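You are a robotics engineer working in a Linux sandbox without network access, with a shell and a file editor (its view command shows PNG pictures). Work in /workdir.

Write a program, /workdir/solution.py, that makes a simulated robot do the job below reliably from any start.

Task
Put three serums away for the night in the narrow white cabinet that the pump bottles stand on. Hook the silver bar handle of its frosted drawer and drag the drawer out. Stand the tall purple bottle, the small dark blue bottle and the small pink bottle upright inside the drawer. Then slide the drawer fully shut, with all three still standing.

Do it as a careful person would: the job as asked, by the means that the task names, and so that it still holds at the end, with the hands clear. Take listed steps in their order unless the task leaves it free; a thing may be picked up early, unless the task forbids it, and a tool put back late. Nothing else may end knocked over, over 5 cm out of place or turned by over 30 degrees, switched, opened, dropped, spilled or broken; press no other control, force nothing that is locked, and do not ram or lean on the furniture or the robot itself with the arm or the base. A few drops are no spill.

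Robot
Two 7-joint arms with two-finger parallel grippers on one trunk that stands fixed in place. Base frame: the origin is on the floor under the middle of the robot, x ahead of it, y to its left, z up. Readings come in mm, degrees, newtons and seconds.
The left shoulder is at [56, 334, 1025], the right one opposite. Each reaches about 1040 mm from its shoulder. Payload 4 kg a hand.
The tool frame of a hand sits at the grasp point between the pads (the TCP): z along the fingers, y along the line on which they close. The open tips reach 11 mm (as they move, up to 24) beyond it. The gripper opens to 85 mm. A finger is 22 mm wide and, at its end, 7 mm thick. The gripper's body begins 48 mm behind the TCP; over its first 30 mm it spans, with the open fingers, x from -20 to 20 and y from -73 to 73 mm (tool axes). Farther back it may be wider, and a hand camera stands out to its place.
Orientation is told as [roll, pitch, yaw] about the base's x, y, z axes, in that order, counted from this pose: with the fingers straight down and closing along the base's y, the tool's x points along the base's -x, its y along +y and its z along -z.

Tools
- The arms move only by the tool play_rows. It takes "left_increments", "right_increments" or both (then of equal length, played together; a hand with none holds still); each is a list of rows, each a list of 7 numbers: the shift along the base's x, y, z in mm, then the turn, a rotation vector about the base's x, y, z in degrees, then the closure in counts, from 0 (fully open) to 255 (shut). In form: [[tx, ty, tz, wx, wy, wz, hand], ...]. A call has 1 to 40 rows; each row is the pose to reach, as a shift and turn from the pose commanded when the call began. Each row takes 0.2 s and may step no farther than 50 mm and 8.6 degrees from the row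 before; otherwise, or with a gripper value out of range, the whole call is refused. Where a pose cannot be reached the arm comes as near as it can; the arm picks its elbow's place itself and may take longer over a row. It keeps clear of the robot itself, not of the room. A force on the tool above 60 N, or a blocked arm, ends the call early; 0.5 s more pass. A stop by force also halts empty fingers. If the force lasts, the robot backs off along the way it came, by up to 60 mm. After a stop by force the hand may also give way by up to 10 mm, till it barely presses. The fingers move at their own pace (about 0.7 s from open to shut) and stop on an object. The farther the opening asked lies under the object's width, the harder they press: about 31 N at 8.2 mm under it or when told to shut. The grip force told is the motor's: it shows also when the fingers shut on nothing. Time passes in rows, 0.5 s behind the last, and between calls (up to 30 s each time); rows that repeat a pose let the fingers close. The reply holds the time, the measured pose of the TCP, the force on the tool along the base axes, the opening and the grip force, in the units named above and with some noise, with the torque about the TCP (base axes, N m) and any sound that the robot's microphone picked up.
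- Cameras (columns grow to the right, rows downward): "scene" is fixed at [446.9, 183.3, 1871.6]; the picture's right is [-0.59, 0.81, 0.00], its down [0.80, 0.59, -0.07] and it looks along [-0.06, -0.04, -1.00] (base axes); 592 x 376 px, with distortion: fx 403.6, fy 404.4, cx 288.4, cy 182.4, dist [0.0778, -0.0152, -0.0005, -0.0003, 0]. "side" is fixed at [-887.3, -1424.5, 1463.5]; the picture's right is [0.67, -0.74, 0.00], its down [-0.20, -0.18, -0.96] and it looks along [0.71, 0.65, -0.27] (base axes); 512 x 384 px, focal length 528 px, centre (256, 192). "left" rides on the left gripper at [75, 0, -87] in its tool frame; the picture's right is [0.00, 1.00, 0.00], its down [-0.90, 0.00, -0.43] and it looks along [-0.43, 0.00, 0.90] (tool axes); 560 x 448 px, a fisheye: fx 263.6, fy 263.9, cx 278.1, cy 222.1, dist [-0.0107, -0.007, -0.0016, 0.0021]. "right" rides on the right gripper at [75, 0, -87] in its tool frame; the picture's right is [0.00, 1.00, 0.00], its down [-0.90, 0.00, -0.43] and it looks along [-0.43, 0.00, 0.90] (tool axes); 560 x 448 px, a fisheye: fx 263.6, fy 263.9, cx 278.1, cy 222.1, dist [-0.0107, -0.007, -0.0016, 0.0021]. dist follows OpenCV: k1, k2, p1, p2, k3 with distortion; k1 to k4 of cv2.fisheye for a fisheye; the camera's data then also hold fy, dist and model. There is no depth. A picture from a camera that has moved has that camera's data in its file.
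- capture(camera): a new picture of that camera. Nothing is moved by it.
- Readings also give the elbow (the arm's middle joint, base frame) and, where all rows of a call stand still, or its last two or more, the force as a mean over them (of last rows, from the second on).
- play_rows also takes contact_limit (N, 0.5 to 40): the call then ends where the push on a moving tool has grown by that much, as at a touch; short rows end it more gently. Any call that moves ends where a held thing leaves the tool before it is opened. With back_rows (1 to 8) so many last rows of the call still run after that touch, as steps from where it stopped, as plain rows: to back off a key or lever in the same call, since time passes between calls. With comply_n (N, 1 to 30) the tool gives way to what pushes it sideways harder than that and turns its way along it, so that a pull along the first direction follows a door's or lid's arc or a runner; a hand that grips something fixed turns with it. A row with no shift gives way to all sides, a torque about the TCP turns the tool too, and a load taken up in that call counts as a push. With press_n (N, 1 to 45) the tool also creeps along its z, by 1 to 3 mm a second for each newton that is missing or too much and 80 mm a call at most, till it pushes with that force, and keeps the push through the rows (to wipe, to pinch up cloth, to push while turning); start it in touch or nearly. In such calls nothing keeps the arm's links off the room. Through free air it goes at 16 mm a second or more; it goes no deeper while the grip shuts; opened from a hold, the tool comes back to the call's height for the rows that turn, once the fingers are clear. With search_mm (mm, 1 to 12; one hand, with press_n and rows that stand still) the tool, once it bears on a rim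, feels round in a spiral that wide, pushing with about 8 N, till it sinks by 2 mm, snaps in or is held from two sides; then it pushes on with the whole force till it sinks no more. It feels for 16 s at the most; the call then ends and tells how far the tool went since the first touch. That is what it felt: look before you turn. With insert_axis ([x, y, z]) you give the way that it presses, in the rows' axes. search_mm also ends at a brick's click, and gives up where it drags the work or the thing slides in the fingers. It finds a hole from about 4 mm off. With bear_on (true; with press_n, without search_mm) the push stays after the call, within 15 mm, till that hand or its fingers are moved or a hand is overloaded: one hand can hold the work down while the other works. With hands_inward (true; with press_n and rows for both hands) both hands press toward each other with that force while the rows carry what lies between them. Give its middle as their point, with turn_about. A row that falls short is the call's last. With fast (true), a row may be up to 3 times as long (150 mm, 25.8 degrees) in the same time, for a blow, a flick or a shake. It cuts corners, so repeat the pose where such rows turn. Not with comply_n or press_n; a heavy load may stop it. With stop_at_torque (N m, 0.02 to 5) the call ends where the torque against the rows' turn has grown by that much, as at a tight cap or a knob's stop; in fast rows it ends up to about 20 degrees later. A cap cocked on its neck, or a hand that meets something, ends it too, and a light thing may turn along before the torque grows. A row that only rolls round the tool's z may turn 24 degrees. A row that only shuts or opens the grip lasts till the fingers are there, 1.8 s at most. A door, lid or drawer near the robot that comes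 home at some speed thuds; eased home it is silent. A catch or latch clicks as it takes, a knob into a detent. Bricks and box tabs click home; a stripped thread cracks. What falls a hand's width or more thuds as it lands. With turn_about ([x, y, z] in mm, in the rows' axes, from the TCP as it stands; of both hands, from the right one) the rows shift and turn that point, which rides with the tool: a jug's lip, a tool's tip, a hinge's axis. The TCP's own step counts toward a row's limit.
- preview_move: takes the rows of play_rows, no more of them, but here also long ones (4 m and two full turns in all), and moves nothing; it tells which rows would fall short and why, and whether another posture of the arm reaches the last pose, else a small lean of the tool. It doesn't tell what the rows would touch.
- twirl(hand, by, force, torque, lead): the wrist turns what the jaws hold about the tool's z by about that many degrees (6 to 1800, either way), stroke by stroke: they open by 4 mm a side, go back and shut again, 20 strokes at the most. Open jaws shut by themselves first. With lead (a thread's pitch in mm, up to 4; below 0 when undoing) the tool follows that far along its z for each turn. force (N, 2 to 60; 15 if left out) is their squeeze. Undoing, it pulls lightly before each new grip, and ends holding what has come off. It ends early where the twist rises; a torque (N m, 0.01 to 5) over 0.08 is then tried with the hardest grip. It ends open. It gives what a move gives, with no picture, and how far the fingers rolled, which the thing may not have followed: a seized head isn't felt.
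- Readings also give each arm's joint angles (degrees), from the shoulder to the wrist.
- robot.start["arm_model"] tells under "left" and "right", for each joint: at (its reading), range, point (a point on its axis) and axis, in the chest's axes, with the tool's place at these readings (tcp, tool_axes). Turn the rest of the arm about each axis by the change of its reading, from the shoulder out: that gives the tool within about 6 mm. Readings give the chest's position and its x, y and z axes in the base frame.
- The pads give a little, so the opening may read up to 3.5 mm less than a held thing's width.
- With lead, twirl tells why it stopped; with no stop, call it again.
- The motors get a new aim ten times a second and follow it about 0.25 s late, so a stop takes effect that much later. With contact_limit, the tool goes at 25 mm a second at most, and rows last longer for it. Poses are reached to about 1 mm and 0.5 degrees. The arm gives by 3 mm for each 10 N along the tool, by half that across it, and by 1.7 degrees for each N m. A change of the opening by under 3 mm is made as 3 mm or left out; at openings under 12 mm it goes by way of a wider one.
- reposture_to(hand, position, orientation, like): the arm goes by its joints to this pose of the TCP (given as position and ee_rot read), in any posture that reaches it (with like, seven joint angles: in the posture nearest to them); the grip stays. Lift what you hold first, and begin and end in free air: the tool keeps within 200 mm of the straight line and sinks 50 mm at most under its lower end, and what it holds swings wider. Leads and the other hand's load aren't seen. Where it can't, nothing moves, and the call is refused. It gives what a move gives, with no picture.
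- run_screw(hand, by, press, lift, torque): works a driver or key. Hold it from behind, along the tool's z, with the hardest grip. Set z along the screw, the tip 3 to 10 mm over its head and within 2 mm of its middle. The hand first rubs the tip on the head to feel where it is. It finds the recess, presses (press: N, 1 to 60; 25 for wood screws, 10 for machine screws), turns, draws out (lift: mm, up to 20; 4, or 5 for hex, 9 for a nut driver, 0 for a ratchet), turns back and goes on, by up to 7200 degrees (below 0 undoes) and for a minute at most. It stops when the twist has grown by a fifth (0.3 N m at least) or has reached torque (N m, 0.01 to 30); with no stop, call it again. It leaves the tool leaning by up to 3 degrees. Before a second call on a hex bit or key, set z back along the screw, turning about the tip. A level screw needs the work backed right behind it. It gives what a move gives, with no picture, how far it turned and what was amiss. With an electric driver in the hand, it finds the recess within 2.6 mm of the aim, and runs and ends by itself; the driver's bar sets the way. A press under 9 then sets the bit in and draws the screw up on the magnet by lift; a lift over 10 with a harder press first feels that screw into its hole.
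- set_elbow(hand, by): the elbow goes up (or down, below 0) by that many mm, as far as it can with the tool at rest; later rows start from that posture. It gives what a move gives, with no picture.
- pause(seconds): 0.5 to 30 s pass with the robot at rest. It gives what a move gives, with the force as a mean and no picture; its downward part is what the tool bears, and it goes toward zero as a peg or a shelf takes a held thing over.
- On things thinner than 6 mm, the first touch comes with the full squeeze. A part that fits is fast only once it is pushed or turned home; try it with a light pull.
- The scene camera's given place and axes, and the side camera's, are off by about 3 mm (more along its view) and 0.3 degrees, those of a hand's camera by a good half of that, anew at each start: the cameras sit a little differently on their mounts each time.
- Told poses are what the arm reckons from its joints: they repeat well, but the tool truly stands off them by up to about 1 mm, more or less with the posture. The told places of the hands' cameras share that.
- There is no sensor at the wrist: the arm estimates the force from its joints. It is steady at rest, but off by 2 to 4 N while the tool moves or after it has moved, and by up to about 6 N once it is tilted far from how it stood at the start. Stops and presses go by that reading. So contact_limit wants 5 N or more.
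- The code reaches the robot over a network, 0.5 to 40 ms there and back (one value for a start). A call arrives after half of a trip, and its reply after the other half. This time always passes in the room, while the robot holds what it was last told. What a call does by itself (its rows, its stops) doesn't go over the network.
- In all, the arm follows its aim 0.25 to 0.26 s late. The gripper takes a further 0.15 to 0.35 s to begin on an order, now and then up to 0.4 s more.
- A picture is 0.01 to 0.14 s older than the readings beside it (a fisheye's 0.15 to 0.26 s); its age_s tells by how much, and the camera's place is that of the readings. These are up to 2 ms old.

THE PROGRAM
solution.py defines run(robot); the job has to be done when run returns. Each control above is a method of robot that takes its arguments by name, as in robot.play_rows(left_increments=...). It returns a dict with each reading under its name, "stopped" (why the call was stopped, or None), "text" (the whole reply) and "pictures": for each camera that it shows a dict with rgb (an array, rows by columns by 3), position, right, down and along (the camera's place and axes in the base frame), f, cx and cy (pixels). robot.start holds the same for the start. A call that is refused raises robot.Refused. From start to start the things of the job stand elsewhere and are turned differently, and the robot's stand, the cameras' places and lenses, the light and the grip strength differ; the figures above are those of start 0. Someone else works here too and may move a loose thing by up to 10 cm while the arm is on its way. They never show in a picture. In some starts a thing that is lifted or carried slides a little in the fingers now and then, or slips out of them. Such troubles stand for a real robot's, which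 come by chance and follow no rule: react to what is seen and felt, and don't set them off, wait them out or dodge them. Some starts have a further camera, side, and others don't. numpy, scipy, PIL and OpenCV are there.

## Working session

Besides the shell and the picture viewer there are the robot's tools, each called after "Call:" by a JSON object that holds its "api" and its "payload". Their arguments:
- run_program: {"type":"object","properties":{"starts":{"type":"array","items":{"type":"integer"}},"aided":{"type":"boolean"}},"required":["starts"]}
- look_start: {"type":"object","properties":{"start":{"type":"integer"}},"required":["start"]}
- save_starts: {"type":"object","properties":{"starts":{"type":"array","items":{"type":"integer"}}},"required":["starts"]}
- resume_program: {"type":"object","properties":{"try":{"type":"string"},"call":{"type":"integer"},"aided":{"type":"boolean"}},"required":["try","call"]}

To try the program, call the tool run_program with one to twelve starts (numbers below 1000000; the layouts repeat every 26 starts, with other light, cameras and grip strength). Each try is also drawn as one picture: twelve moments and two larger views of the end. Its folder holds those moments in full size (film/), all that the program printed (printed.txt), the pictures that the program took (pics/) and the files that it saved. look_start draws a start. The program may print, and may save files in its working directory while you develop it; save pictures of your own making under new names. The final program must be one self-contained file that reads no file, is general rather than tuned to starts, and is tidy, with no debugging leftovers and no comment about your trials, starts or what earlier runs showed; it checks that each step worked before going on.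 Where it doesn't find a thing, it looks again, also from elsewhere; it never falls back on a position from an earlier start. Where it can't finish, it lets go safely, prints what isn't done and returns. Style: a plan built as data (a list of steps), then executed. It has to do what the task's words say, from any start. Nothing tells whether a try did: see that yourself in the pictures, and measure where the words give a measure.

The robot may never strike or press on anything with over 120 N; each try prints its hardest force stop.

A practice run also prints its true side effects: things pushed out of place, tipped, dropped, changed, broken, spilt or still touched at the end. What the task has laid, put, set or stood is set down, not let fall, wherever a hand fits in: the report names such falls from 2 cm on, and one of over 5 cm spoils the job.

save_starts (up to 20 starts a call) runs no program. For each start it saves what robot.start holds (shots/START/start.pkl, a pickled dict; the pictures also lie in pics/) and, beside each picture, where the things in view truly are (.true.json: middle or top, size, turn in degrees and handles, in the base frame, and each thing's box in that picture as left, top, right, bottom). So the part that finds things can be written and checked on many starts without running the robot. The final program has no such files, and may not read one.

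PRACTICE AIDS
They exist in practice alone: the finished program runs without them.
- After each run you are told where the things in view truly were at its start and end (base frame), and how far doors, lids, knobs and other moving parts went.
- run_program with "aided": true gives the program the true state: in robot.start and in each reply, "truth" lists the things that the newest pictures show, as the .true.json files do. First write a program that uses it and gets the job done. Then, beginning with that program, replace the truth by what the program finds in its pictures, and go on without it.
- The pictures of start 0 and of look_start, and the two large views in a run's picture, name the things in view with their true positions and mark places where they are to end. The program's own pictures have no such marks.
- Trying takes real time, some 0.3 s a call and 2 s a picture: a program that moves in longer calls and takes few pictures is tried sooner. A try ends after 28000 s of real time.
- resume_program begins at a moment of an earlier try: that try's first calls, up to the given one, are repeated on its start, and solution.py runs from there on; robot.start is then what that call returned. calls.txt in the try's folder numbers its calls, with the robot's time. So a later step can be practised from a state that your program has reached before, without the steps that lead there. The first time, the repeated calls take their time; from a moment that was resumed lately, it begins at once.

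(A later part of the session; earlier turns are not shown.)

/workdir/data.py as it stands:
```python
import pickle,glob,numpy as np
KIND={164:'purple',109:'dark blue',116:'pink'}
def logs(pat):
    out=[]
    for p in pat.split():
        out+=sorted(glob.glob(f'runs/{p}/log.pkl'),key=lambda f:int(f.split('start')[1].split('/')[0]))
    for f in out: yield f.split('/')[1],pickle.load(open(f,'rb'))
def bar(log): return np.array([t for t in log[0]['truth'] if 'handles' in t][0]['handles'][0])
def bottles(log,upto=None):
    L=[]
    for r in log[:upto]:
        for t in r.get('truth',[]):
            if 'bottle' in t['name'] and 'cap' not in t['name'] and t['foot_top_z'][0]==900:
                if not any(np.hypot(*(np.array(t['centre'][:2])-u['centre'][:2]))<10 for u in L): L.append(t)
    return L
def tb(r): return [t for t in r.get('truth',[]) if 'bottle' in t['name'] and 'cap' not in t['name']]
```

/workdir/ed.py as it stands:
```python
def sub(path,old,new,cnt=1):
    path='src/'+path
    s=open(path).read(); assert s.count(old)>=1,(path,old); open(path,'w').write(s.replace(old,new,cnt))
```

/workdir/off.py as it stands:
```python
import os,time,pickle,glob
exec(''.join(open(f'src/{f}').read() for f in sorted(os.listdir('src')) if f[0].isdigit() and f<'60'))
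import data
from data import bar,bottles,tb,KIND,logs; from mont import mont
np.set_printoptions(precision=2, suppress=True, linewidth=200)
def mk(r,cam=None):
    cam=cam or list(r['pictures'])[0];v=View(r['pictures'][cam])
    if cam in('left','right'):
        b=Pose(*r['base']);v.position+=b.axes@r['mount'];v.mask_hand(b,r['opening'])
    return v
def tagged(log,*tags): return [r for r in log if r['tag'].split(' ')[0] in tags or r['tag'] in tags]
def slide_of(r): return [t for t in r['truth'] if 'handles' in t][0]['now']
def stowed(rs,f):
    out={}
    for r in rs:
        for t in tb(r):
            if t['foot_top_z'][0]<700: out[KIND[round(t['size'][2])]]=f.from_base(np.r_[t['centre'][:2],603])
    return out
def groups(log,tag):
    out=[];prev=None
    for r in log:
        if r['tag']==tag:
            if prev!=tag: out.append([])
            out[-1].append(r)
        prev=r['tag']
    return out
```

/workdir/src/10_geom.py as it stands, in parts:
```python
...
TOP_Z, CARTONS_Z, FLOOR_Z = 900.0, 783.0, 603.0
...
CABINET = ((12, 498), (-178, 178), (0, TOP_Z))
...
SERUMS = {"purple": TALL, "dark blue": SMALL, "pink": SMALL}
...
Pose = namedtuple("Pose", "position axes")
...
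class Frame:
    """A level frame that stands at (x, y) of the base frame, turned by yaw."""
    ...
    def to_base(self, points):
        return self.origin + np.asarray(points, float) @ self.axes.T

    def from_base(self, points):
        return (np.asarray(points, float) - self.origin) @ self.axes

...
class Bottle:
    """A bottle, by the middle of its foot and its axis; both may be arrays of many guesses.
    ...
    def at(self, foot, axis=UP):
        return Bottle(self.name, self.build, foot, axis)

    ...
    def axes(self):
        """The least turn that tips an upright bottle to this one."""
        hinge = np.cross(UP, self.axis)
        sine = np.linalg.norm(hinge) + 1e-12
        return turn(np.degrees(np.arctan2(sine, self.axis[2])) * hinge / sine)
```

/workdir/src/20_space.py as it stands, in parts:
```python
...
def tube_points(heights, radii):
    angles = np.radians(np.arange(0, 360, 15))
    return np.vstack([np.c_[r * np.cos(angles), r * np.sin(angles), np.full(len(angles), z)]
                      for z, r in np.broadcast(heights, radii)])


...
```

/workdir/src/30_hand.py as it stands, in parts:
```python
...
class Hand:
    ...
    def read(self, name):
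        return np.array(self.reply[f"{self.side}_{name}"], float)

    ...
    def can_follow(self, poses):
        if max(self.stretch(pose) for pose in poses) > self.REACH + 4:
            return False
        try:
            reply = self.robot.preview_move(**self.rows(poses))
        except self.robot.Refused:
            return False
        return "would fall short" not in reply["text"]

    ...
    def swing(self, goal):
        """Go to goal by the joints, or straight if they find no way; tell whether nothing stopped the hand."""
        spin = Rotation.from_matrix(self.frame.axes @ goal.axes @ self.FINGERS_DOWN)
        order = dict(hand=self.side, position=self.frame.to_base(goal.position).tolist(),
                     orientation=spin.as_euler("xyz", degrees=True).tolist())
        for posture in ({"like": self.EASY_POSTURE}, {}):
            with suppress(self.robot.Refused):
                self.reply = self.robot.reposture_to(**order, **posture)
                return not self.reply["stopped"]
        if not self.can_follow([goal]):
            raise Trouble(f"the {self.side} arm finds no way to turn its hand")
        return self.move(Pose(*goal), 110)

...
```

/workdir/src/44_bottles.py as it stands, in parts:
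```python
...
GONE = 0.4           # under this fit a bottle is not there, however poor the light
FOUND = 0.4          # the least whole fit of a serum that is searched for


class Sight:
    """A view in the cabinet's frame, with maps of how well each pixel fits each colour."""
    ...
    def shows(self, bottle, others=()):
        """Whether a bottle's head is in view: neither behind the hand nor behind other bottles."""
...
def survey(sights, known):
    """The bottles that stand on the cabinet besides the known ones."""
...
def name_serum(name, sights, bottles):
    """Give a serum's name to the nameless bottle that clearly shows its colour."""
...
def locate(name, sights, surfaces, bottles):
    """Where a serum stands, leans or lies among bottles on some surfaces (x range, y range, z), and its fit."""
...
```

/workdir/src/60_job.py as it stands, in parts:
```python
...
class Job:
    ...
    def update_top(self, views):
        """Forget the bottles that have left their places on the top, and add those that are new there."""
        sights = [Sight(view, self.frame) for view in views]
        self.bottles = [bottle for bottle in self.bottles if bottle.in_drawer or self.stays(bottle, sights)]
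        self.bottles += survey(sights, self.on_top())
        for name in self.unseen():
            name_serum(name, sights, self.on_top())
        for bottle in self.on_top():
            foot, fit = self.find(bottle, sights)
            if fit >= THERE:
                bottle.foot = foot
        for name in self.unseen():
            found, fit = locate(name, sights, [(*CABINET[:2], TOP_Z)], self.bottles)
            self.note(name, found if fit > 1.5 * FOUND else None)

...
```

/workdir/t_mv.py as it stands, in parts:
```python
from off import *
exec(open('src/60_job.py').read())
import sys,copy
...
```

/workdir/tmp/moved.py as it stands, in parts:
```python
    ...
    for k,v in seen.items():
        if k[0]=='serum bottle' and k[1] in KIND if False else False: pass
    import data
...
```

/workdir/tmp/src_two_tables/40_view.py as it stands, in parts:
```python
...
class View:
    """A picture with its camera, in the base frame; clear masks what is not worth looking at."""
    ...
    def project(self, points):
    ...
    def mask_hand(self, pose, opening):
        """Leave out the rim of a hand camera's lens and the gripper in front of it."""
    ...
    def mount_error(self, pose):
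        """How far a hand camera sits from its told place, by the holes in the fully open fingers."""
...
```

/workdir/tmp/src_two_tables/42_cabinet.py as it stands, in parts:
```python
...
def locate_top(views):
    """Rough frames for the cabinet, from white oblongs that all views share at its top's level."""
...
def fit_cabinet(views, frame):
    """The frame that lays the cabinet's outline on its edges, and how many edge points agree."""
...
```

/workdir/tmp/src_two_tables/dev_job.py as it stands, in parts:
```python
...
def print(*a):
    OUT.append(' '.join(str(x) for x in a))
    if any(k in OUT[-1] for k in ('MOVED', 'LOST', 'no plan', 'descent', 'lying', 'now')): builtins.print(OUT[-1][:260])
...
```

```bash
cd /workdir; cat > t_5217.py <<'E'
from off import *
import json,sys
from PIL import Image
D='runs/036_start5217/pics/'
R=np.array([[0,1,0],[-0.9,0,-0.43],[-0.43,0,0.9]]);R=R/np.linalg.norm(R,axis=1,keepdims=True)
def load(n,cam='left'):
    j=json.load(open(f'{D}{n}_{cam}.json'));j['rgb']=np.asarray(Image.open(f'{D}{n}_{cam}.png').convert('RGB'))
    v=View(j)
    if cam=='scene':return v,None
    ax=v.axes.T@R
    return v,Pose(v.position-ax@[75,0,-87],ax)
ME={}
for n,c in(('008','left'),('010','right')):
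    v,p=load(n,c);ME[c]=v.mount_error(p)
def view(n,c='left',op=85.3):
    v,p=load(n,c);v.position+=p.axes@ME[c];v.mask_hand(p,op);return v
V0=[view('008'),view('010','right'),view('015'),view('018','right'),view('022','right')]
vs=V0[:2]+[load('011','scene')[0]]
f,_=max((fit_cabinet(vs,fr) for fr in locate_top(vs)),key=lambda x:x[1]);f,a=fit_cabinet(V0,f)
print(ME,f.place,a)
S0=[Sight(v,f) for v in V0];B=survey(S0,[])
for n in SERUMS:name_serum(n,S0,B)
print([(b.name,b.foot) for b in B])
if __name__=='__main__':
  print('true centre',f.from_base([841,147,919]))
  for names in(['149','153','157','161','166'],['226','230','234','238','243'],['243','248','252','257','261']):
    try:S=[Sight(view(n),f) for n in names]
    except Exception as e: print(e);continue
    rest=[b for b in B if b.name in(None,'pink')]
    new=survey(S,rest);print('new',[(b.build,b.foot) for b in new])
    for others in (rest,rest+new):
        b,fit=locate('purple',S,[(*CABINET[:2],TOP_Z)],others);print(b.foot,b.axis,b.foot+b.axis*87,fit)
        bb=b.at(b.foot[None],b.axis[None])
        for s in S:print('   ',s.shows(bb),np.array([x(bb)[0] for x in(s.collar_fit,s.body_fit,s.pump_fit,s.outline_fit)]))
E
python t_5217.py
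```

```text
{'left': array([ 1.05,  0.7 , -0.35]), 'right': array([-1.05,  1.75, -1.05])} [724.05  66.01  45.01] 325
[(None, array([282., -24., 900.])), (None, array([285.,  48., 900.])), (None, array([ 276., -108.,  900.])), (None, array([213., -78., 900.])), (None, array([216.,  12., 900.])), (None, array([339., 132., 900.])), ('purple', array([108., -18., 900.])), ('dark blue', array([ 72.,  45., 900.])), ('pink', array([ 27., -75., 900.])), (None, array([171.,  84., 900.])), (None, array([228.,  60., 900.])), (None, array([216., 144., 900.])), (None, array([393., -15., 900.])), (None, array([336.,  57., 900.])), (None, array([399., 135., 900.]))]
true centre [139.96 -25.45 919.  ]
new [(Build(radius=18.5, height=175), array([339., -60., 900.]))]
[ 98.63  48.6  918.5 ] [ 0.49 -0.87  0.  ] [141.64 -27.03 918.5 ] 0.5492632258318733
    [ True] [0.49 0.25 0.5  0.19]
    [ True] [0.46 0.24 0.53 0.17]
    [ True] [0.42 0.34 0.5  0.25]
    [ True] [0.33 0.42 0.54 0.37]
    [ True] [0.23 0.5  0.55 0.22]
[ 98.56  48.43 918.5 ] [ 0.49 -0.87  0.  ] [141.61 -27.18 918.5 ] 0.5496331855017963
    [ True] [0.49 0.26 0.5  0.19]
    [ True] [0.46 0.25 0.53 0.17]
    [ True] [0.42 0.34 0.49 0.26]
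    [ True] [0.32 0.41 0.54 0.37]
    [ True] [0.23 0.49 0.55 0.23]
new [(Build(radius=18.5, height=175), array([339., -60., 900.]))]
[100.91  48.59 918.5 ] [ 0.48 -0.88  0.  ] [142.89 -27.61 918.5 ] 0.5539735701653934
    [ True] [0.56 0.23 0.47 0.21]
    [ True] [0.53 0.25 0.52 0.18]
    [ True] [0.51 0.33 0.44 0.28]
    [ True] [0.31 0.43 0.52 0.28]
    [ True] [0.22 0.47 0.58 0.22]
[100.13  48.44 918.5 ] [ 0.49 -0.87  0.  ] [142.53 -27.54 918.5 ] 0.5539932834333249
    [ True] [0.54 0.24 0.47 0.2 ]
    [ True] [0.52 0.25 0.52 0.17]
    [ True] [0.51 0.33 0.45 0.27]
    [ True] [0.32 0.43 0.52 0.29]
    [ True] [0.23 0.48 0.59 0.21]
new []
[ 98.62  50.23 918.5 ] [ 0.49 -0.87  0.  ] [141.34 -25.56 918.5 ] 0.18076918610485104
    [ True] [0.3  0.49 0.6  0.13]
    [False] [0.   0.   0.   0.03]
    [False] [0.   0.   0.   0.08]
    [False] [ 0.    0.    0.   -0.01]
    [False] [ 0.31  0.22  0.32 -0.2 ]
[ 98.62  50.23 918.5 ] [ 0.49 -0.87  0.  ] [141.34 -25.56 918.5 ] 0.18076918610485104
    [ True] [0.3  0.49 0.6  0.13]
    [False] [0.   0.   0.   0.03]
    [False] [0.   0.   0.   0.08]
    [False] [ 0.    0.    0.   -0.01]
    [False] [ 0.31  0.22  0.32 -0.2 ]
```

```bash
cd /workdir; cat data.py; grep -l "look_on_top" runs/*/out.txt | wc -l; grep -H "locate.* 9[01][0-9]\.[0-9 ]*\] tilt" runs/*/out.txt; nproc
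```

```text
import pickle,glob,numpy as np
KIND={164:'purple',109:'dark blue',116:'pink'}
def logs(pat):
    out=[]
    for p in pat.split():
        out+=sorted(glob.glob(f'runs/{p}/log.pkl'),key=lambda f:int(f.split('start')[1].split('/')[0]))
    for f in out: yield f.split('/')[1],pickle.load(open(f,'rb'))
def bar(log): return np.array([t for t in log[0]['truth'] if 'handles' in t][0]['handles'][0])
def bottles(log,upto=None):
    L=[]
    for r in log[:upto]:
        for t in r.get('truth',[]):
            if 'bottle' in t['name'] and 'cap' not in t['name'] and t['foot_top_z'][0]==900:
                if not any(np.hypot(*(np.array(t['centre'][:2])-u['centre'][:2]))<10 for u in L): L.append(t)
    return L
def tb(r): return [t for t in r.get('truth',[]) if 'bottle' in t['name'] and 'cap' not in t['name']]
30
runs/020_start1/out.txt:   locate dark blue [137.7  -6.3 915. ] tilt 87 F 0.94
runs/022_start1/out.txt:   locate dark blue [137.8 -14.  915. ] tilt 90 F 0.68
runs/022_start1/out.txt:   locate dark blue [138.2 -14.6 915. ] tilt 90 F 0.79
runs/022_start5/out.txt:   locate pink [ 84.6  95.6 915. ] tilt 90 F 0.41
runs/022_start5/out.txt:   locate pink [ 86.8  94.8 915. ] tilt 90 F 0.36
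runs/023_start101/out.txt:   locate pink [244.8 -14.2 910. ] tilt 42 F 0.14
runs/023_start103/out.txt:   locate dark blue [264.   48.9 903.2] tilt 12 F 0.12
runs/023_start105/out.txt:   locate purple [435.5 -97.  909.8] tilt 32 F 0.14
runs/023_start25/out.txt:   locate purple [ 393.3 -130.   908.1] tilt 26 F 0.13
runs/024_start121/out.txt:   locate purple [ 74.2 -42.9 918.5] tilt 90 F 0.46
runs/024_start121/out.txt:   locate purple [ 74.7 -42.2 918.5] tilt 90 F 0.42
runs/025_start103/out.txt:   locate dark blue [265.8  48.4 903.3] tilt 13 F 0.12
runs/029_start137/out.txt:   locate pink [ 23.3  80.9 915. ] tilt 90 F 0.61
runs/029_start137/out.txt:   locate pink [-21.8 136.7 915. ] tilt 90 F 0.21
runs/029_start137/out.txt:   locate pink [-23.8 137.1 915. ] tilt 88 F 0.23
runs/030_start134/out.txt:   locate pink [312.1 -52.5 908.1] tilt 33 F 0.14
runs/030_start134/out.txt:   locate pink [211.2 -17.8 910.1] tilt 42 F 0.13
2
```

```bash
cd /workdir; cat > t_fp.py <<'E'
from off import *
import sys
from multiprocessing import Pool
def one(p):
    d=p.split('/')[1]
    try: log=pickle.load(open(p,'rb'))
    except Exception: return []
    out=[]
    for g in groups(log,'look_on_top'):
        if len(g)<3 or 'truth' not in g[0]: continue
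        f=Frame(*g[0]['frame']);S=[Sight(mk(r),f) for r in g]
        T={}
        for r in g:
            for t in tb(r):
                if t['centre'][2]>890: T[tuple(np.round(np.array(t['centre'])/8))]=t
        B=survey(S,[])
        for n in SERUMS:name_serum(n,S,B)
        for n in SERUMS:
            if any(b.name==n for b in B):continue
            b,fit=locate(n,S,[(*CABINET[:2],TOP_Z)],B)
            c=f.to_base(b.foot+b.axis*b.build.height/2)
            cand=[t for t in T.values() if t['name']=='serum bottle' and KIND.get(round(t['size'][2]))==n]
            near=min(T.values(),key=lambda t:np.linalg.norm(c-t['centre']))
            out.append((d,n,round(float(fit),2),round(np.degrees(np.arccos(min(1,b.axis[2])))),b.foot.round().tolist(),'nearest %.0f size %.0f tilt %.0f'%(np.linalg.norm(c-near['centre']),near['size'][2],near['tilt']),[round(t['tilt']) for t in cand]))
    return out
if __name__=='__main__':
    P=[p for p in sorted(glob.glob('runs/*/log.pkl')) if 'look_on_top' in open(p.replace('log.pkl','out.txt')).read()] if 0 else [p.replace('out.txt','log.pkl') for p in sorted(glob.glob('runs/*/out.txt')) if 'look_on_top' in open(p).read()]
    R=sum(Pool(2).map(one,P,1),[])
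    for r in sorted(R,key=lambda r:-r[2]):print(r)
E
timeout 560 python t_fp.py; cat runs/024_start121/out.txt | cut -c1-170
```

```text
('020_start1', 'dark blue', 0.94, 87, [138.0, -7.0, 915.0], 'nearest 6 size 109 tilt 90', [90])
('022_start1', 'dark blue', 0.79, 90, [138.0, -15.0, 915.0], 'nearest 7 size 109 tilt 90', [90])
('022_start1', 'dark blue', 0.68, 90, [138.0, -14.0, 915.0], 'nearest 6 size 109 tilt 90', [90])
('029_start137', 'pink', 0.61, 89, [23.0, 81.0, 915.0], 'nearest 2 size 116 tilt 90', [90])
('022_start5', 'pink', 0.58, 90, [85.0, 95.0, 915.0], 'nearest 3 size 116 tilt 90', [90])
('024_start121', 'purple', 0.46, 90, [74.0, -43.0, 918.0], 'nearest 6 size 164 tilt 90', [90])
('024_start121', 'purple', 0.42, 90, [75.0, -42.0, 918.0], 'nearest 6 size 164 tilt 90', [90])
('029_start137', 'pink', 0.31, 90, [-22.0, 144.0, 915.0], 'nearest 2 size 116 tilt 90', [90])
('020_start1', 'pink', 0.21, 86, [137.0, -8.0, 915.0], 'nearest 7 size 109 tilt 90', [])
('028_start127', 'pink', 0.21, 28, [204.0, -178.0, 907.0], 'nearest 72 size 164 tilt 0', [])
('027_start127', 'pink', 0.2, 27, [203.0, -176.0, 907.0], 'nearest 70 size 164 tilt 0', [])
('023_start105', 'pink', 0.19, 18, [75.0, -184.0, 905.0], 'nearest 57 size 164 tilt 0', [])
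('024_start121', 'pink', 0.19, 90, [103.0, -4.0, 915.0], 'nearest 24 size 164 tilt 90', [])
('023_start25', 'pink', 0.17, 9, [63.0, -154.0, 902.0], 'nearest 47 size 164 tilt 0', [])
('028_start131', 'purple', 0.17, 0, [419.0, -101.0, 900.0], 'nearest 167 size 130 tilt 0', [])
('022_start4', 'purple', 0.16, 28, [384.0, -96.0, 909.0], 'nearest 134 size 130 tilt 0', [])
('022_start5', 'dark blue', 0.16, 90, [89.0, 104.0, 915.0], 'nearest 6 size 116 tilt 90', [])
('023_start103', 'purple', 0.16, 30, [359.0, -61.0, 909.0], 'nearest 110 size 172 tilt 0', [])
('023_start25', 'pink', 0.16, 28, [201.0, -188.0, 907.0], 'nearest 81 size 172 tilt 0', [])
('025_start103', 'pink', 0.16, 35, [199.0, -187.0, 909.0], 'nearest 77 size 172 tilt 0', [])
('027_start128', 'purple', 0.16, 30, [359.0, -53.0, 909.0], 'nearest 112 size 172 tilt 0', [])
('027_start131', 'purple', 0.16, 0, [420.0, -102.0, 900.0], 'nearest 168 size 130 tilt 0', [])
('027_start131', 'purple', 0.16, 0, [421.0, -103.0, 900.0], 'nearest 169 size 130 tilt 0', [])
('022_start2', 'purple', 0.15, 30, [361.0, -20.0, 909.0], 'nearest 111 size 132 tilt 0', [])
('022_start7', 'dark blue', 0.15, 37, [198.0, 191.0, 909.0], 'nearest 15 size 126 tilt 0', [])
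('023_start101', 'purple', 0.15, 31, [421.0, -97.0, 909.0], 'nearest 134 size 130 tilt 0', [])
('025_start103', 'purple', 0.15, 30, [359.0, -60.0, 909.0], 'nearest 110 size 172 tilt 0', [])
('027_start126', 'purple', 0.15, 31, [399.0, -99.0, 910.0], 'nearest 134 size 130 tilt 0', [])
('029_start137', 'dark blue', 0.15, 90, [23.0, 74.0, 915.0], 'nearest 3 size 116 tilt 90', [])
('029_start138', 'purple', 0.15, 31, [427.0, -96.0, 910.0], 'nearest 134 size 130 tilt 0', [])
('030_start134', 'purple', 0.15, 30, [388.0, -97.0, 909.0], 'nearest 132 size 130 tilt 0', [])
('020_start1', 'purple', 0.14, 31, [438.0, -100.0, 910.0], 'nearest 141 size 130 tilt 0', [])
('022_start1', 'purple', 0.14, 32, [438.0, -101.0, 910.0], 'nearest 117 size 132 tilt 0', [])
('022_start1', 'purple', 0.14, 33, [440.0, -98.0, 910.0], 'nearest 117 size 132 tilt 0', [])
('022_start2', 'dark blue', 0.14, 40, [192.0, 192.0, 910.0], 'nearest 21 size 126 tilt 0', [])
('022_start5', 'purple', 0.14, 43, [230.0, -63.0, 913.0], 'nearest 31 size 172 tilt 0', [])
('022_start7', 'purple', 0.14, 32, [364.0, -18.0, 910.0], 'nearest 113 size 132 tilt 0', [])
('022_start7', 'pink', 0.14, 25, [305.0, -183.0, 906.0], 'nearest 135 size 172 tilt 0', [])
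('023_start101', 'dark blue', 0.14, 43, [244.0, -14.0, 910.0], 'nearest 54 size 130 tilt 0', [])
('023_start101', 'pink', 0.14, 43, [244.0, -14.0, 910.0], 'nearest 54 size 130 tilt 0', [])
('023_start103', 'pink', 0.14, 32, [281.0, 155.0, 908.0], 'nearest 35 size 126 tilt 0', [])
('023_start105', 'dark blue', 0.14, 0, [307.0, -48.0, 900.0], 'nearest 63 size 130 tilt 0', [])
('023_start105', 'purple', 0.14, 32, [436.0, -97.0, 910.0], 'nearest 136 size 130 tilt 0', [])
('027_start125', 'purple', 0.14, 29, [310.0, -109.0, 909.0], 'nearest 107 size 172 tilt 0', [])
('027_start132', 'purple', 0.14, 32, [366.0, -28.0, 910.0], 'nearest 114 size 132 tilt 0', [])
('029_start135', 'purple', 0.14, 44, [183.0, -35.0, 913.0], 'nearest 55 size 130 tilt 0', [])
('029_start135', 'purple', 0.14, 42, [185.0, -35.0, 912.0], 'nearest 55 size 130 tilt 0', [])
('029_start135', 'purple', 0.14, 45, [186.0, -29.0, 913.0], 'nearest 58 size 132 tilt 0', [])
('029_start135', 'purple', 0.14, 34, [316.0, -127.0, 910.0], 'nearest 101 size 172 tilt 0', [])
('029_start136', 'purple', 0.14, 33, [439.0, -98.0, 910.0], 'nearest 137 size 130 tilt 0', [])
('029_start137', 'purple', 0.14, 37, [376.0, -24.0, 911.0], 'nearest 117 size 132 tilt 0', [])
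('029_start137', 'purple', 0.14, 37, [376.0, -22.0, 911.0], 'nearest 117 size 132 tilt 0', [])
('030_start134', 'dark blue', 0.14, 33, [312.0, -52.0, 908.0], 'nearest 67 size 130 tilt 0', [])
('030_start134', 'pink', 0.14, 33, [312.0, -52.0, 908.0], 'nearest 67 size 130 tilt 0', [])
('022_start0', 'purple', 0.13, 40, [265.0, -15.0, 912.0], 'nearest 31 size 172 tilt 0', [])
('022_start1', 'pink', 0.13, 40, [264.0, -19.0, 910.0], 'nearest 14 size 132 tilt 0', [])
('022_start4', 'dark blue', 0.13, 44, [211.0, -17.0, 910.0], 'nearest 56 size 130 tilt 0', [])
('022_start4', 'pink', 0.13, 44, [211.0, -17.0, 910.0], 'nearest 56 size 130 tilt 0', [])
('023_start103', 'dark blue', 0.13, 0, [240.0, 128.0, 900.0], 'nearest 20 size 126 tilt 0', [])
('023_start105', 'dark blue', 0.13, 0, [306.0, -50.0, 900.0], 'nearest 65 size 130 tilt 0', [])
('023_start105', 'pink', 0.13, 0, [306.0, -50.0, 900.0], 'nearest 65 size 130 tilt 0', [])
('023_start25', 'dark blue', 0.13, 40, [205.0, 36.0, 910.0], 'nearest 12 size 132 tilt 0', [])
('023_start25', 'purple', 0.13, 40, [221.0, -2.0, 912.0], 'nearest 60 size 130 tilt 0', [])
('023_start25', 'dark blue', 0.13, 40, [206.0, 35.0, 910.0], 'nearest 12 size 132 tilt 0', [])
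('027_start126', 'dark blue', 0.13, 43, [224.0, -13.0, 910.0], 'nearest 55 size 130 tilt 0', [])
('027_start131', 'dark blue', 0.13, 0, [307.0, -47.0, 900.0], 'nearest 62 size 130 tilt 0', [])
('029_start135', 'purple', 0.13, 36, [323.0, -122.0, 911.0], 'nearest 106 size 172 tilt 0', [])
('029_start135', 'dark blue', 0.13, 42, [202.0, 3.0, 910.0], 'nearest 18 size 132 tilt 0', [])
('029_start135', 'purple', 0.13, 36, [182.0, -113.0, 911.0], 'nearest 59 size 172 tilt 0', [])
('029_start135', 'dark blue', 0.13, 42, [204.0, 4.0, 910.0], 'nearest 19 size 132 tilt 0', [])
('029_start135', 'dark blue', 0.13, 42, [202.0, 4.0, 910.0], 'nearest 18 size 132 tilt 0', [])
('029_start135', 'dark blue', 0.13, 41, [204.0, 4.0, 910.0], 'nearest 20 size 132 tilt 0', [])
('029_start135', 'purple', 0.13, 36, [323.0, -122.0, 911.0], 'nearest 106 size 172 tilt 0', [])
('029_start135', 'dark blue', 0.13, 41, [202.0, 2.0, 910.0], 'nearest 17 size 132 tilt 0', [])
('029_start135', 'purple', 0.13, 37, [323.0, -123.0, 911.0], 'nearest 106 size 172 tilt 0', [])
('029_start135', 'dark blue', 0.13, 41, [204.0, 4.0, 910.0], 'nearest 20 size 132 tilt 0', [])
('029_start136', 'dark blue', 0.13, 39, [263.0, -19.0, 909.0], 'nearest 58 size 130 tilt 0', [])
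('029_start137', 'dark blue', 0.13, 38, [197.0, 203.0, 909.0], 'nearest 20 size 126 tilt 0', [])
('022_start0', 'pink', 0.12, 90, [365.0, 148.0, 915.0], 'nearest 75 size 167 tilt 0', [])
('024_start121', 'dark blue', 0.12, 90, [239.0, 67.0, 915.0], 'nearest 6 size 130 tilt 90', [])
('025_start103', 'dark blue', 0.12, 0, [240.0, 128.0, 900.0], 'nearest 20 size 126 tilt 0', [])
('027_start128', 'dark blue', 0.12, 0, [455.0, -53.0, 900.0], 'nearest 246 size 172 tilt 0', [])
('029_start135', 'dark blue', 0.12, 42, [204.0, 3.0, 910.0], 'nearest 19 size 132 tilt 0', [])
('022_start0', 'dark blue', 0.11, 13, [411.0, -78.0, 903.0], 'nearest 188 size 172 tilt 0', [])
('022_start2', 'pink', 0.11, 0, [447.0, -36.0, 900.0], 'nearest 239 size 172 tilt 0', [])
('029_start135', 'dark blue', 0.11, 0, [402.0, -120.0, 900.0], 'nearest 224 size 172 tilt 0', [])
update_top 5 views 14 bottles unseen [] frame [722.5  68.6  45.1] [2.2s]
drag_to 320.9 w11.5 [0.0s]
choose purple [105.1 -15.1 900. ]  gap 17 yaw -60 pitch 40 away [  0.   0. 165.] place [103.3 -80.6 717.7] p40 [1.1s]
   near purple [ 0.1 -1.5  0. ] 1.29
   near purple [ 0.6 -1.1  0. ] 1.41
   near purple [-0.8  0.4  0. ] 1.06
come_to_standing purple True q[-9, 45, -45, 79, 76, 28, -55] [0.5s]
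sag purple -0.5 [0.0s]
take purple True w35.6 [0.1s]
   stop carry purple stopped in row 7 (left hand): the held thing left the tool; the commanded pose is now the measured one
   locate purple [-57.3 -66.7 791.2] tilt 26 F 0.07
look_in_drawer [] [1.7s]
   locate purple [ 74.2 -42.9 918.5] tilt 90 F 0.46
update_top 5 views 13 bottles unseen ['purple'] frame [722.5  68.6  45.1] [6.5s]
look_on_top  [6.9s]
recover purple  [8.7s]
carry purple None q[37, 42, -31, 68, 86, 85, -104] [8.7s]
choose dark blue [ 71.8  45.9 900. ]  gap 21 yaw -60 pitch 35 away [ 0.  0. 60.] place [113.4 -70.3 674.5] p35 [1.1s]
   near dark blue [-0.4 -0.9  0. ] 1.61
   near dark blue [ 0.1 -1.   0. ] 1.18
   near dark blue [-0.1  0.5  0. ] 0.86
come_to_standing dark blue True q[-12, 41, -42, 102, 126, 25, -111] [0.4s]
sag dark blue -3.5 [0.1s]
take dark blue True w29.7 [0.2s]
   stop set_down stopped in row 23 (left hand): the force on the tool changed by as much as was asked; the commanded pose now l
set_down [0.  0.5 1.8] [0.0s]
carry dark blue True q[-5, 68, -64, 94, 121, 18, -62] [0.1s]
   near dark blue [1.2 2.3 0. ] 1.22
   locate purple [-205.2  -75.2  607.6] tilt 14 F 0.10
look_in_drawer ['dark blue'] [1.4s]
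choose pink [ 27.6 -74.5 900. ]  gap 14 yaw -67 pitch 35 away [ 0.  0. 60.] place [168.6 -40.3 674.5] p35 [1.2s]
   near pink [-0.4 -1.9  0. ] 1.64
   near pink [-0.1 -1.3  0. ] 1.12
   near pink [-0.7  0.4  0. ] 1.14
come_to_standing pink True q[5, 46, -30, 84, 104, 16, -89] [0.4s]
sag pink -0.5 [0.0s]
take pink True w29.7 [0.1s]
   stop set_down stopped in row 24 (left hand): the force on the tool changed by as much as was asked; the commanded pose now l
set_down [-0.6 -0.3  0.8] [0.0s]
carry pink True q[12, 52, -40, 104, 139, 39, -124] [0.1s]
   near dark blue [1.2 2.2 0. ] 1.09
   near pink [1.1 0.4 0. ] 1.70
   locate purple [-88.1  46.9 621.5] tilt 88 F 0.11
look_in_drawer ['dark blue', 'pink'] [1.5s]
choose NONE [0.0s]
   locate purple [ 74.7 -42.2 918.5] tilt 90 F 0.42
update_top 5 views 13 bottles unseen ['purple'] frame [722.5  68.6  45.1] [4.5s]
look_on_top  [4.8s]
   near dark blue [1.  2.4 0. ] 1.11
   near pink [1.  0.7 0. ] 1.74
   locate purple [-87.5  45.5 621.5] tilt 90 F 0.11
look_in_drawer ['dark blue', 'pink'] [1.2s]
choose NONE [0.0s]
```

```bash
cd /workdir; ls -d runs/*start17 runs/*start121 runs/*start5217 runs/*start43 2>/dev/null; for d in runs/*start17 runs/*start121; do echo == $d; cat $d/printed.txt | cut -c1-200 | head -5; [ -f $d/out.txt ] && grep -E "choose|stop |sag|take" $d/out.txt | cut -c1-170; done; echo; grep -H -B4 "held thing left" runs/*/out.txt | grep -E "held thing|sag" | cut -c1-150
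```

```text
runs/010_start17
runs/013_start17
runs/019_start17
runs/024_start121
runs/025_start121
runs/026_start121
runs/036_start5217
== runs/010_start17
 right t 42.6 p [697.8  39.8 701.3] err [0.1 0.1 0.3] [-0.2 -0.1  0.1] F [1.1 0.1 0.8] T [-0.07, 0.2, 0.12] w 22.9 0.1 q [  1.6  75.  -44.4  82.1 -66.8 -18.4  23.7] el [464.9, -325.8, 1138.0] None
== runs/013_start17
now unreachable V4
  MOVED check purple purple [-217.1  -84.1  682. ] -> [-217.8  -84.9  603. ] 0
  MOVED check dark blue dark blue [-149.9  -55.2  683. ] -> [-149.2  -57.3  603. ] 0
  MOVED check pink pink [-215.   -22.6  681. ] -> [-217.1  -23.3  603. ] 0
== runs/019_start17
drop dark blue [318.  12. 961.]
Stopped: emulated. Not done: s; s.
choose purple [108. -18. 900.] gap 17 yaw -60 pitch 40 away [  0.   0. 165.] place [103.3 -80.6 717.7] [1.0s]
sag -0.5 [0.0s]
take purple True w35.9 [0.1s]
   stop set_down stopped in row 23 (left hand): the force on the tool changed by as much as was asked; the commanded pose now l
choose dark blue [ 72.8  44.8 900. ] gap 17 yaw -60 pitch 35 away [ 0.  0. 60.] place [168.6 -50.3 674.5] [1.3s]
sag -0.5 [0.0s]
take dark blue True w29.6 [0.1s]
== runs/024_start121
look_on_top  [6.9s]
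recover purple  [8.7s]
look_on_top  [4.8s]
Stopped: the purple bottle is not in sight. Not done: stand the third serum in the drawer; slide the drawer shut; take the hand off the bar.
choose purple [105.1 -15.1 900. ]  gap 17 yaw -60 pitch 40 away [  0.   0. 165.] place [103.3 -80.6 717.7] p40 [1.1s]
sag purple -0.5 [0.0s]
take purple True w35.6 [0.1s]
   stop carry purple stopped in row 7 (left hand): the held thing left the tool; the commanded pose is now the measured one
choose dark blue [ 71.8  45.9 900. ]  gap 21 yaw -60 pitch 35 away [ 0.  0. 60.] place [113.4 -70.3 674.5] p35 [1.1s]
sag dark blue -3.5 [0.1s]
take dark blue True w29.7 [0.2s]
   stop set_down stopped in row 23 (left hand): the force on the tool changed by as much as was asked; the commanded pose now l
choose pink [ 27.6 -74.5 900. ]  gap 14 yaw -67 pitch 35 away [ 0.  0. 60.] place [168.6 -40.3 674.5] p35 [1.2s]
sag pink -0.5 [0.0s]
take pink True w29.7 [0.1s]
   stop set_down stopped in row 24 (left hand): the force on the tool changed by as much as was asked; the commanded pose now l
choose NONE [0.0s]
choose NONE [0.0s]
== runs/025_start121
The three serums stand in the drawer, and it is shut.
choose dark blue [ 71.3  45.6 900. ]  gap 11 h 53 yaw -60 pitch 35 away [ 0.  0. 60.] place [104.  -80.5 655.5] p35 [2.9s]
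sag dark blue -0.5 [0.0s]
take dark blue True w29.7 [0.1s]
   stop set_down stopped in row 28 (left hand): the force on the tool changed by as much as was asked; the commanded pose now l
choose purple [105.1 -15.6 900. ]  gap 13 h 95 yaw -60 pitch 35 away [-24.8  43.4  60. ] place [169.3 -50.1 698.3] p35 [1.0s]
sag purple -0.5 [0.0s]
take purple True w35.2 [0.1s]
   stop set_down stopped in row 28 (left hand): the force on the tool changed by as much as was asked; the commanded pose now l
choose pink [ 28. -74. 900.]  gap 12 h 53 yaw -67 pitch 35 away [ 0.  0. 60.] place [106.  -17.5 655.5] p35 [2.7s]
sag pink -0.5 [0.0s]
take pink True w29.7 [0.2s]
   stop set_down stopped in row 27 (left hand): the force on the tool changed by as much as was asked; the commanded pose now l
   stop drag_to stopped in row 10 (right hand): the force on the tool changed by as much as was asked; the commanded pose now 
== runs/026_start121
The three serums stand in the drawer, and it is shut.
choose dark blue [ 71.4  45.3 900. ]  gap 11 h 53 yaw -60 pitch 35 away [ 0.  0. 60.] place [104.  -80.5 655.5] p35 [3.4s]
sag dark blue -0.5 [0.1s]
take dark blue True w29.7 [0.2s]
   stop set_down stopped in row 14 (left hand): the force on the tool changed by as much as was asked; the commanded pose now l
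   stop set_down stopped in row 3 (left hand): the force on the tool changed by as much as was asked; the commanded pose now li
choose purple [104.8 -16.  900. ]  gap 13 h 95 yaw -60 pitch 35 away [-24.8  43.4  60. ] place [169.3 -50.1 698.3] p35 [1.0s]
sag purple -0.5 [0.1s]
take purple True w35.2 [0.2s]
   stop set_down stopped in row 28 (left hand): the force on the tool changed by as much as was asked; the commanded pose now l
choose pink [ 27.6 -74.1 900. ]  gap 12 h 53 yaw -67 pitch 35 away [ 0.  0. 60.] place [106.  -17.5 655.5] p35 [2.6s]
sag pink -0.5 [0.1s]
take pink True w29.7 [0.2s]
   stop set_down stopped in row 29 (left hand): the force on the tool changed by as much as was asked; the commanded pose now l
   stop drag_to stopped in row 10 (right hand): the force on the tool changed by as much as was asked; the commanded pose now 

runs/013_start12/out.txt:  LOST 1 stopped in row 5 (left hand): the held thing left the tool; the commanded pose is now the measured one [  77.4  115.
runs/018_start25/out.txt-sag -0.5 [0.0s]
runs/018_start25/out.txt:   stop carry dark blue stopped in row 6 (left hand): the held thing left the tool; the commanded pose is now the measured on
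runs/020_start0/out.txt:   stop take purple stopped in row 7 (left hand): the held thing left the tool; the commanded pose is now the measured one
runs/022_start1/out.txt:   stop take dark blue stopped in row 7 (left hand): the held thing left the tool; the commanded pose is now the measured one
runs/024_start121/out.txt-sag purple -0.5 [0.0s]
runs/024_start121/out.txt:   stop carry purple stopped in row 7 (left hand): the held thing left the tool; the commanded pose is now the measured one
runs/029_start137/out.txt:   stop carry pink stopped in row 7 (left hand): the held thing left the tool; the commanded pose is now the measured one
```

```bash
cd /workdir; for s in 5212 5213 5214 5215 5216 5218 5220; do echo == $s; ls runs/036_start$s/pics/*.png | xargs -n1 basename | sed 's/.png//' | tr '\n' ' '; echo; awk '{print $4}' runs/036_start$s/calls.txt | sed 's/play_rows/M/;s/preview_move/v/;s/pause//;s/capture/C/;s/reposture_to/R/' | tr -d '\n'; echo; done
```

```text
== 5212
000_left 000_right 000_scene 000_side 008_left 010_right 011_scene 015_left 018_right 022_right 031_right 043_left 047_left 052_left 057_left 072_left 077_left 081_left 086_left 096_left 099_left 104_left 109_left 123_left 128_left 132_left 136_left 146_left 149_left 154_left 158_left 172_left 176_left 180_left 184_left 
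MMRRCCCMCMCMCMvMRMCMMMMMvvMCMCMMCMMCMMMMMMMMvMCvMCvMCvMCvMRvvMCMCMMCMMCMMMMMMMMvMCvMCvMCvMCvMRvvMCMCMMCMMCMMMMMMMMvMCvMCvMCvMCvMRMMMM
== 5213
000_left 000_right 000_scene 000_side 008_left 010_right 011_scene 015_left 018_right 022_right 031_right 044_left 047_left 053_left 058_left 073_left 078_left 082_left 087_left 099_left 102_left 107_left 111_left 126_left 130_left 134_left 139_left 148_left 151_left 156_left 160_left 174_left 179_left 183_left 187_left 
MMRRCCCMCMCMCMvMRMCMMMMMvvMCMCMMCMMCMMMMMMMMvMCvMCvMCvMCvMRvvvMCMCMMCMMCMMMMMMMMvMCvMCvMCvMCvMRvvMCMCMMCMMCMMMMMMMMvMCvMCvMCvMCvMRMMMM
== 5214
000_left 000_right 000_scene 000_side 008_left 010_right 011_scene 015_left 019_right 022_right 031_right 044_left 047_left 052_left 057_left 072_left 077_left 081_left 086_left 096_left 100_left 105_left 109_left 124_left 128_left 132_left 137_left 146_left 149_left 154_left 158_left 172_left 175_left 180_left 184_left 198_left 202_left 206_left 210_left 
MMRRCCCMCMCMCMvMRMCMMMMMvvMCMCMMCMMCMMMMMMMMvMCvMCvMCvMCvMRvvMCMCMMCMMCMMMMMMMMvMCvMCvMCvMCvMRvvMCMCMMCMMCMMMMvMRvvMCMCMMCMMCMMMMMMMMvMCvMCvMCvMCvMRMMMM
== 5215
000_left 000_right 000_scene 000_side 008_left 010_right 011_scene 015_left 018_right 022_right 031_right 043_left 047_left 052_left 057_left 072_left 077_left 081_left 086_left 096_left 100_left 105_left 109_left 123_left 126_left 131_left 135_left 149_left 154_left 158_left 162_left 172_left 175_left 179_left 184_left 197_left 200_left 205_left 209_left 223_left 227_left 232_left 236_left 
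MMRRCCCMCMCMCMvMRMCMMMMMvvMCMCMMCMMCMMMMMMMMvMCvMCvMCvMCvMRvvMCMCMMCMMCMMMMvMRvvMCMCMMCMMCMMMMMMMMvMCvMCvMCvMCvMRvvMCMCMMCMMCMMMMvMRvvMCMCMMCMMCMMMMMMMMMvMCvMCvMCvMCvMRMMMMM
== 5216
000_left 000_right 000_scene 000_side 008_left 010_right 011_scene 015_left 018_right 022_right 031_right 044_left 047_left 053_left 058_left 073_left 076_left 081_left 085_left 101_left 105_left 109_left 114_left 123_left 126_left 131_left 135_left 149_left 154_left 158_left 162_left 172_left 175_left 179_left 184_left 197_left 201_left 206_left 210_left 
MMRRCCCMCMCMCMvMRMCMMMMMvvMCMCMMCMMCMMMMvMRvvMCMCMMCMMCMMMMMMMMvMCvMCvMCvMCvMRvvMCMCMMCMMCMMMMMMMMvMCvMCvMCvMCvMRvvMCMCMMCMMCMMMMMMMMvMCvMCvMCvMCvMRMMMM
== 5218
000_left 000_right 000_scene 000_side 008_left 010_right 011_scene 015_left 019_right 022_right 031_right 044_left 047_left 053_left 058_left 075_left 079_left 084_left 088_left 098_left 101_left 106_left 111_left 125_left 130_left 134_left 138_left 148_left 151_left 156_left 160_left 173_left 177_left 181_left 186_left 199_left 204_left 208_left 212_left 
MMRRCCCMCMCMCMvMRMCMMMMMvvMCMCMMCMMCMMMMMMMMMvMCvMCvMCvMCvMRvvMCMCMMCMMCMMMMMMMMvMCvMCvMCvMCvMRvvMCMCMMCMMCMMMMvMRvvMCMCMMCMMCMMMMMMMMvMCvMCvMCvMCvMRMMMM
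== 5220
000_left 000_right 000_scene 000_side 008_left 010_right 011_scene 015_left 018_right 022_right 031_right 043_left 047_left 052_left 057_left 072_left 077_left 081_left 086_left 096_left 099_left 104_left 108_left 123_left 127_left 131_left 136_left 145_left 148_left 153_left 158_left 171_left 174_left 179_left 183_left 197_left 201_left 205_left 209_left 
MMRRCCCMCMCMCMvMRMCMMMMMvvMCMCMMCMMCMMMMMMMMvMCvMCvMCvMCvMRvvMCMCMMCMMCMMMMMMMMvMCvMCvMCvMCvMRvvMCMCMMCMMCMMMMvMRvvMCMCMMCMMCMMMMMMMMvMCvMCvMCvMCvMRMMMMM
```

```bash
cd /workdir; python3 -c "
from PIL import Image, ImageDraw
L=[(5214,154,158,184),(5215,105,109,135),(5215,179,184,209),(5216,53,58,85),(5218,156,160,186),(5220,153,158,183)]
W=Image.new('RGB',(6*240,3*300))
for i,(s,*ns) in enumerate(L):
  for j,n in enumerate(ns):
    im=Image.open(f'runs/036_start{s}/pics/{n:03d}_left.png').convert('RGB').crop((160,90,400,390))
    ImageDraw.Draw(im).text((4,4),f'{s} {n} '+['open','lift1','lift2'][j],fill=(255,255,0))
    W.paste(im,(i*240,j*300))
W.save('/tmp/msag.png')
"
```

```text
(no output)
```

View /tmp/msag.png

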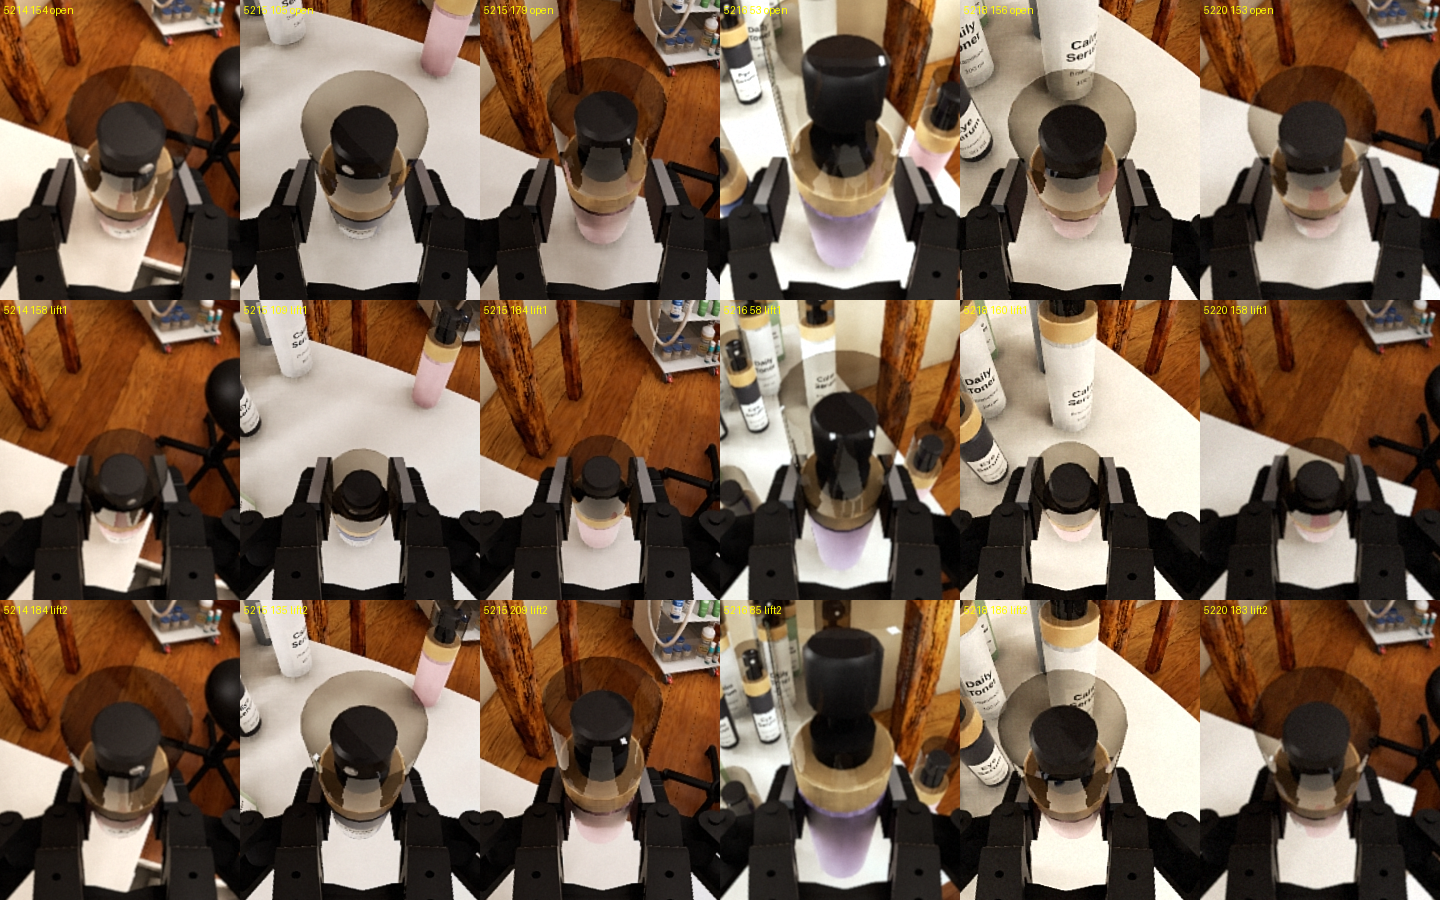

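```bash
cd /workdir; cat > t_fp2.py <<'E'
from off import *
import sys
from multiprocessing import Pool
def one(p):
    d=p.split('/')[1]
    log=pickle.load(open(p,'rb'))
    g=[r for r in log if r['tag'] in('find_cabinet','find_bottles','')][:5] if 0 else log[1:6]
    f=Frame(*log[7]['frame']);S=[Sight(mk(r),f) for r in g]
    B=survey(S,[])
    for n in SERUMS:name_serum(n,S,B)
    out=[]
    for n in SERUMS:
        own=[b for b in B if b.name==n]
        if not own: out.append((d,n,'unnamed',9));continue
        # paint the serum's colour out, as if it were hidden
        b0=own[0];keep=[s.maps[n].copy() for s in S]
        for s in S:
            pts=tube_points(np.linspace(-4,b0.build.height,8),b0.build.radius+4)+b0.foot
            cv2.fillConvexPoly(s.maps[n],cv2.convexHull(s.view.project(f.to_base(pts)).astype(np.int32)),0)
        b,fit=locate(n,S,[(*CABINET[:2],TOP_Z)],[Bottle(None,x.build,x.foot) for x in B])
        out.append((d,n,b.foot.round().tolist(),round(float(fit),2)))
        for s,k in zip(S,keep):s.maps[n]=k
    return out
if __name__=='__main__':
    P=sorted(glob.glob('runs/02[789]*/log.pkl')+glob.glob('runs/025*/log.pkl')+glob.glob('runs/030*/log.pkl'))[:30]
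    R=sum(Pool(2).map(one,P,1),[])
    print(len(R))
    for r in sorted(R,key=lambda r:-r[3])[:12]:print(r)
E
timeout 570 python t_fp2.py
```

```text
72
('027_start129', 'purple', [214.0, -4.0, 907.0], 0.22)
('027_start130', 'dark blue', [66.0, 191.0, 910.0], 0.22)
('029_start137', 'dark blue', [40.0, 239.0, 915.0], 0.22)
('029_start138', 'pink', [92.0, -46.0, 912.0], 0.2)
('027_start125', 'pink', [173.0, 96.0, 905.0], 0.19)
('027_start128', 'dark blue', [147.0, -187.0, 911.0], 0.19)
('030_start135', 'pink', [200.0, -97.0, 908.0], 0.19)
('025_start103', 'pink', [298.0, 57.0, 914.0], 0.18)
('027_start128', 'pink', [250.0, 177.0, 907.0], 0.18)
('027_start130', 'pink', [252.0, 178.0, 912.0], 0.18)
('029_start135', 'pink', [179.0, -107.0, 909.0], 0.18)
('025_start121', 'pink', [235.0, 190.0, 907.0], 0.17)
```

```bash
cd /workdir; python - <<'E'
from ed import sub
sub('44_bottles.py','FOUND = 0.4          # the least whole fit of a serum that is searched for\n','FOUND = 0.4          # the least whole fit of a serum that is searched for in the drawer\nFOUND_ON_TOP = 0.3   # the same on the top, where less resembles one\n')
sub('60_job.py','fit > 1.5 * FOUND','fit > FOUND_ON_TOP')
E
sh build.sh dev; cat t_resc2.py | head -50
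```

```text
1388 solution.py
from t_resc import *
from collections import Counter
for d,f,b,oth,sl in cases(sys.argv[1]):
    hand=FH(f); space=Space(sl,oth); skin=hand_points(b.build.opening); around=Space(sl,oth+[b])
    print(d[5:],b.name,b.foot.round(),b.axis.round(2),'shoulder',hand.shoulder.round())
    for pitch in range(-45,66,10):
        row=[]
        for share in (0.25,0.42,0.58,0.75):
            hold=Hold(share*b.build.height,pitch,6 if b.axis[2]>.5 else 14)
            P=[p for p in (grasp_of(b,hold,y) for y in range(0,360,8)) if p.axes[2,2]<.01]
            free=[p for p in P if around.gap(skin,p)>1]
            row.append(f"{len(free)}/{min([hand.stretch(p) for p in free],default=0):.0f}")
        if any(not r.startswith('0/') for r in row): print('  ',pitch,*row,end=';')
    print()
```

Call:
{"api": "run_program", "payload": {"starts": [5217], "aided": true}}

```text
start 5217: the program ran to its end; ended at 285 s after 166 calls; force stops 0; side effects: none; picture: runs/037_start5217/film.png
truly, at the start (base frame, mm): serum cabinet drawer middle [865.0, 207.0, 647.0], slid to 0.0 (shut 0.0, open 330.0); serum bottle middle [809.0, 130.0, 982.0], turned -23.0 degrees; serum bottle middle [741.0, 150.0, 955.0], turned -135.0 degrees; serum bottle middle [795.0, 32.0, 958.0], turned -54.0 degrees
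truly, at the end (base frame, mm): serum cabinet drawer middle [865.0, 207.0, 647.0], slid to -0.0 (shut 0.0, open 330.0); serum bottle middle [883.0, 146.0, 685.0], turned -50.0 degrees; serum bottle middle [858.0, 72.0, 658.0], turned -180.0 degrees; serum bottle middle [811.0, 131.0, 661.0], turned -115.0 degrees; serum bottle cap middle [858.0, 72.0, 703.0], turned -180.0 degrees; serum bottle cap middle [883.0, 146.0, 754.0], turned -50.0 degrees; serum bottle cap middle [777.0, 323.0, 1016.0], turned -53.0 degrees; hydra serum box middle [887.0, 273.0, 693.0], turned -47.0 degrees; calm serum box middle [930.0, 230.0, 693.0], turned -43.0 degrees; cleanser bottle cap middle [865.0, 397.0, 1053.0], turned -41.0 degrees; serum bottle middle [777.0, 323.0, 963.0], turned -53.0 degrees; firming serum box middle [844.0, 314.0, 693.0], turned -42.0 degrees; daily toner box middle [972.0, 187.0, 693.0], turned -46.0 degrees; serum bottle middle [780.0, 244.0, 959.0], turned -55.0 degrees; serum bottle middle [868.0, 226.0, 966.0], turned -41.0 degrees; serum bottle middle [839.0, 273.0, 965.0], turned -57.0 degrees
truly, parts that move: serum cabinet drawer slides from 0 (shut) to 330 (open) mm: 0 at the start, 0 to 321.4 on the way, -0 at the end; backrest release lever turns from 0 (shut) to 25 (open) degrees: -0 at the start, -0 to -0 on the way, -0 at the end
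The three serums stand in the drawer, and it is shut.
```

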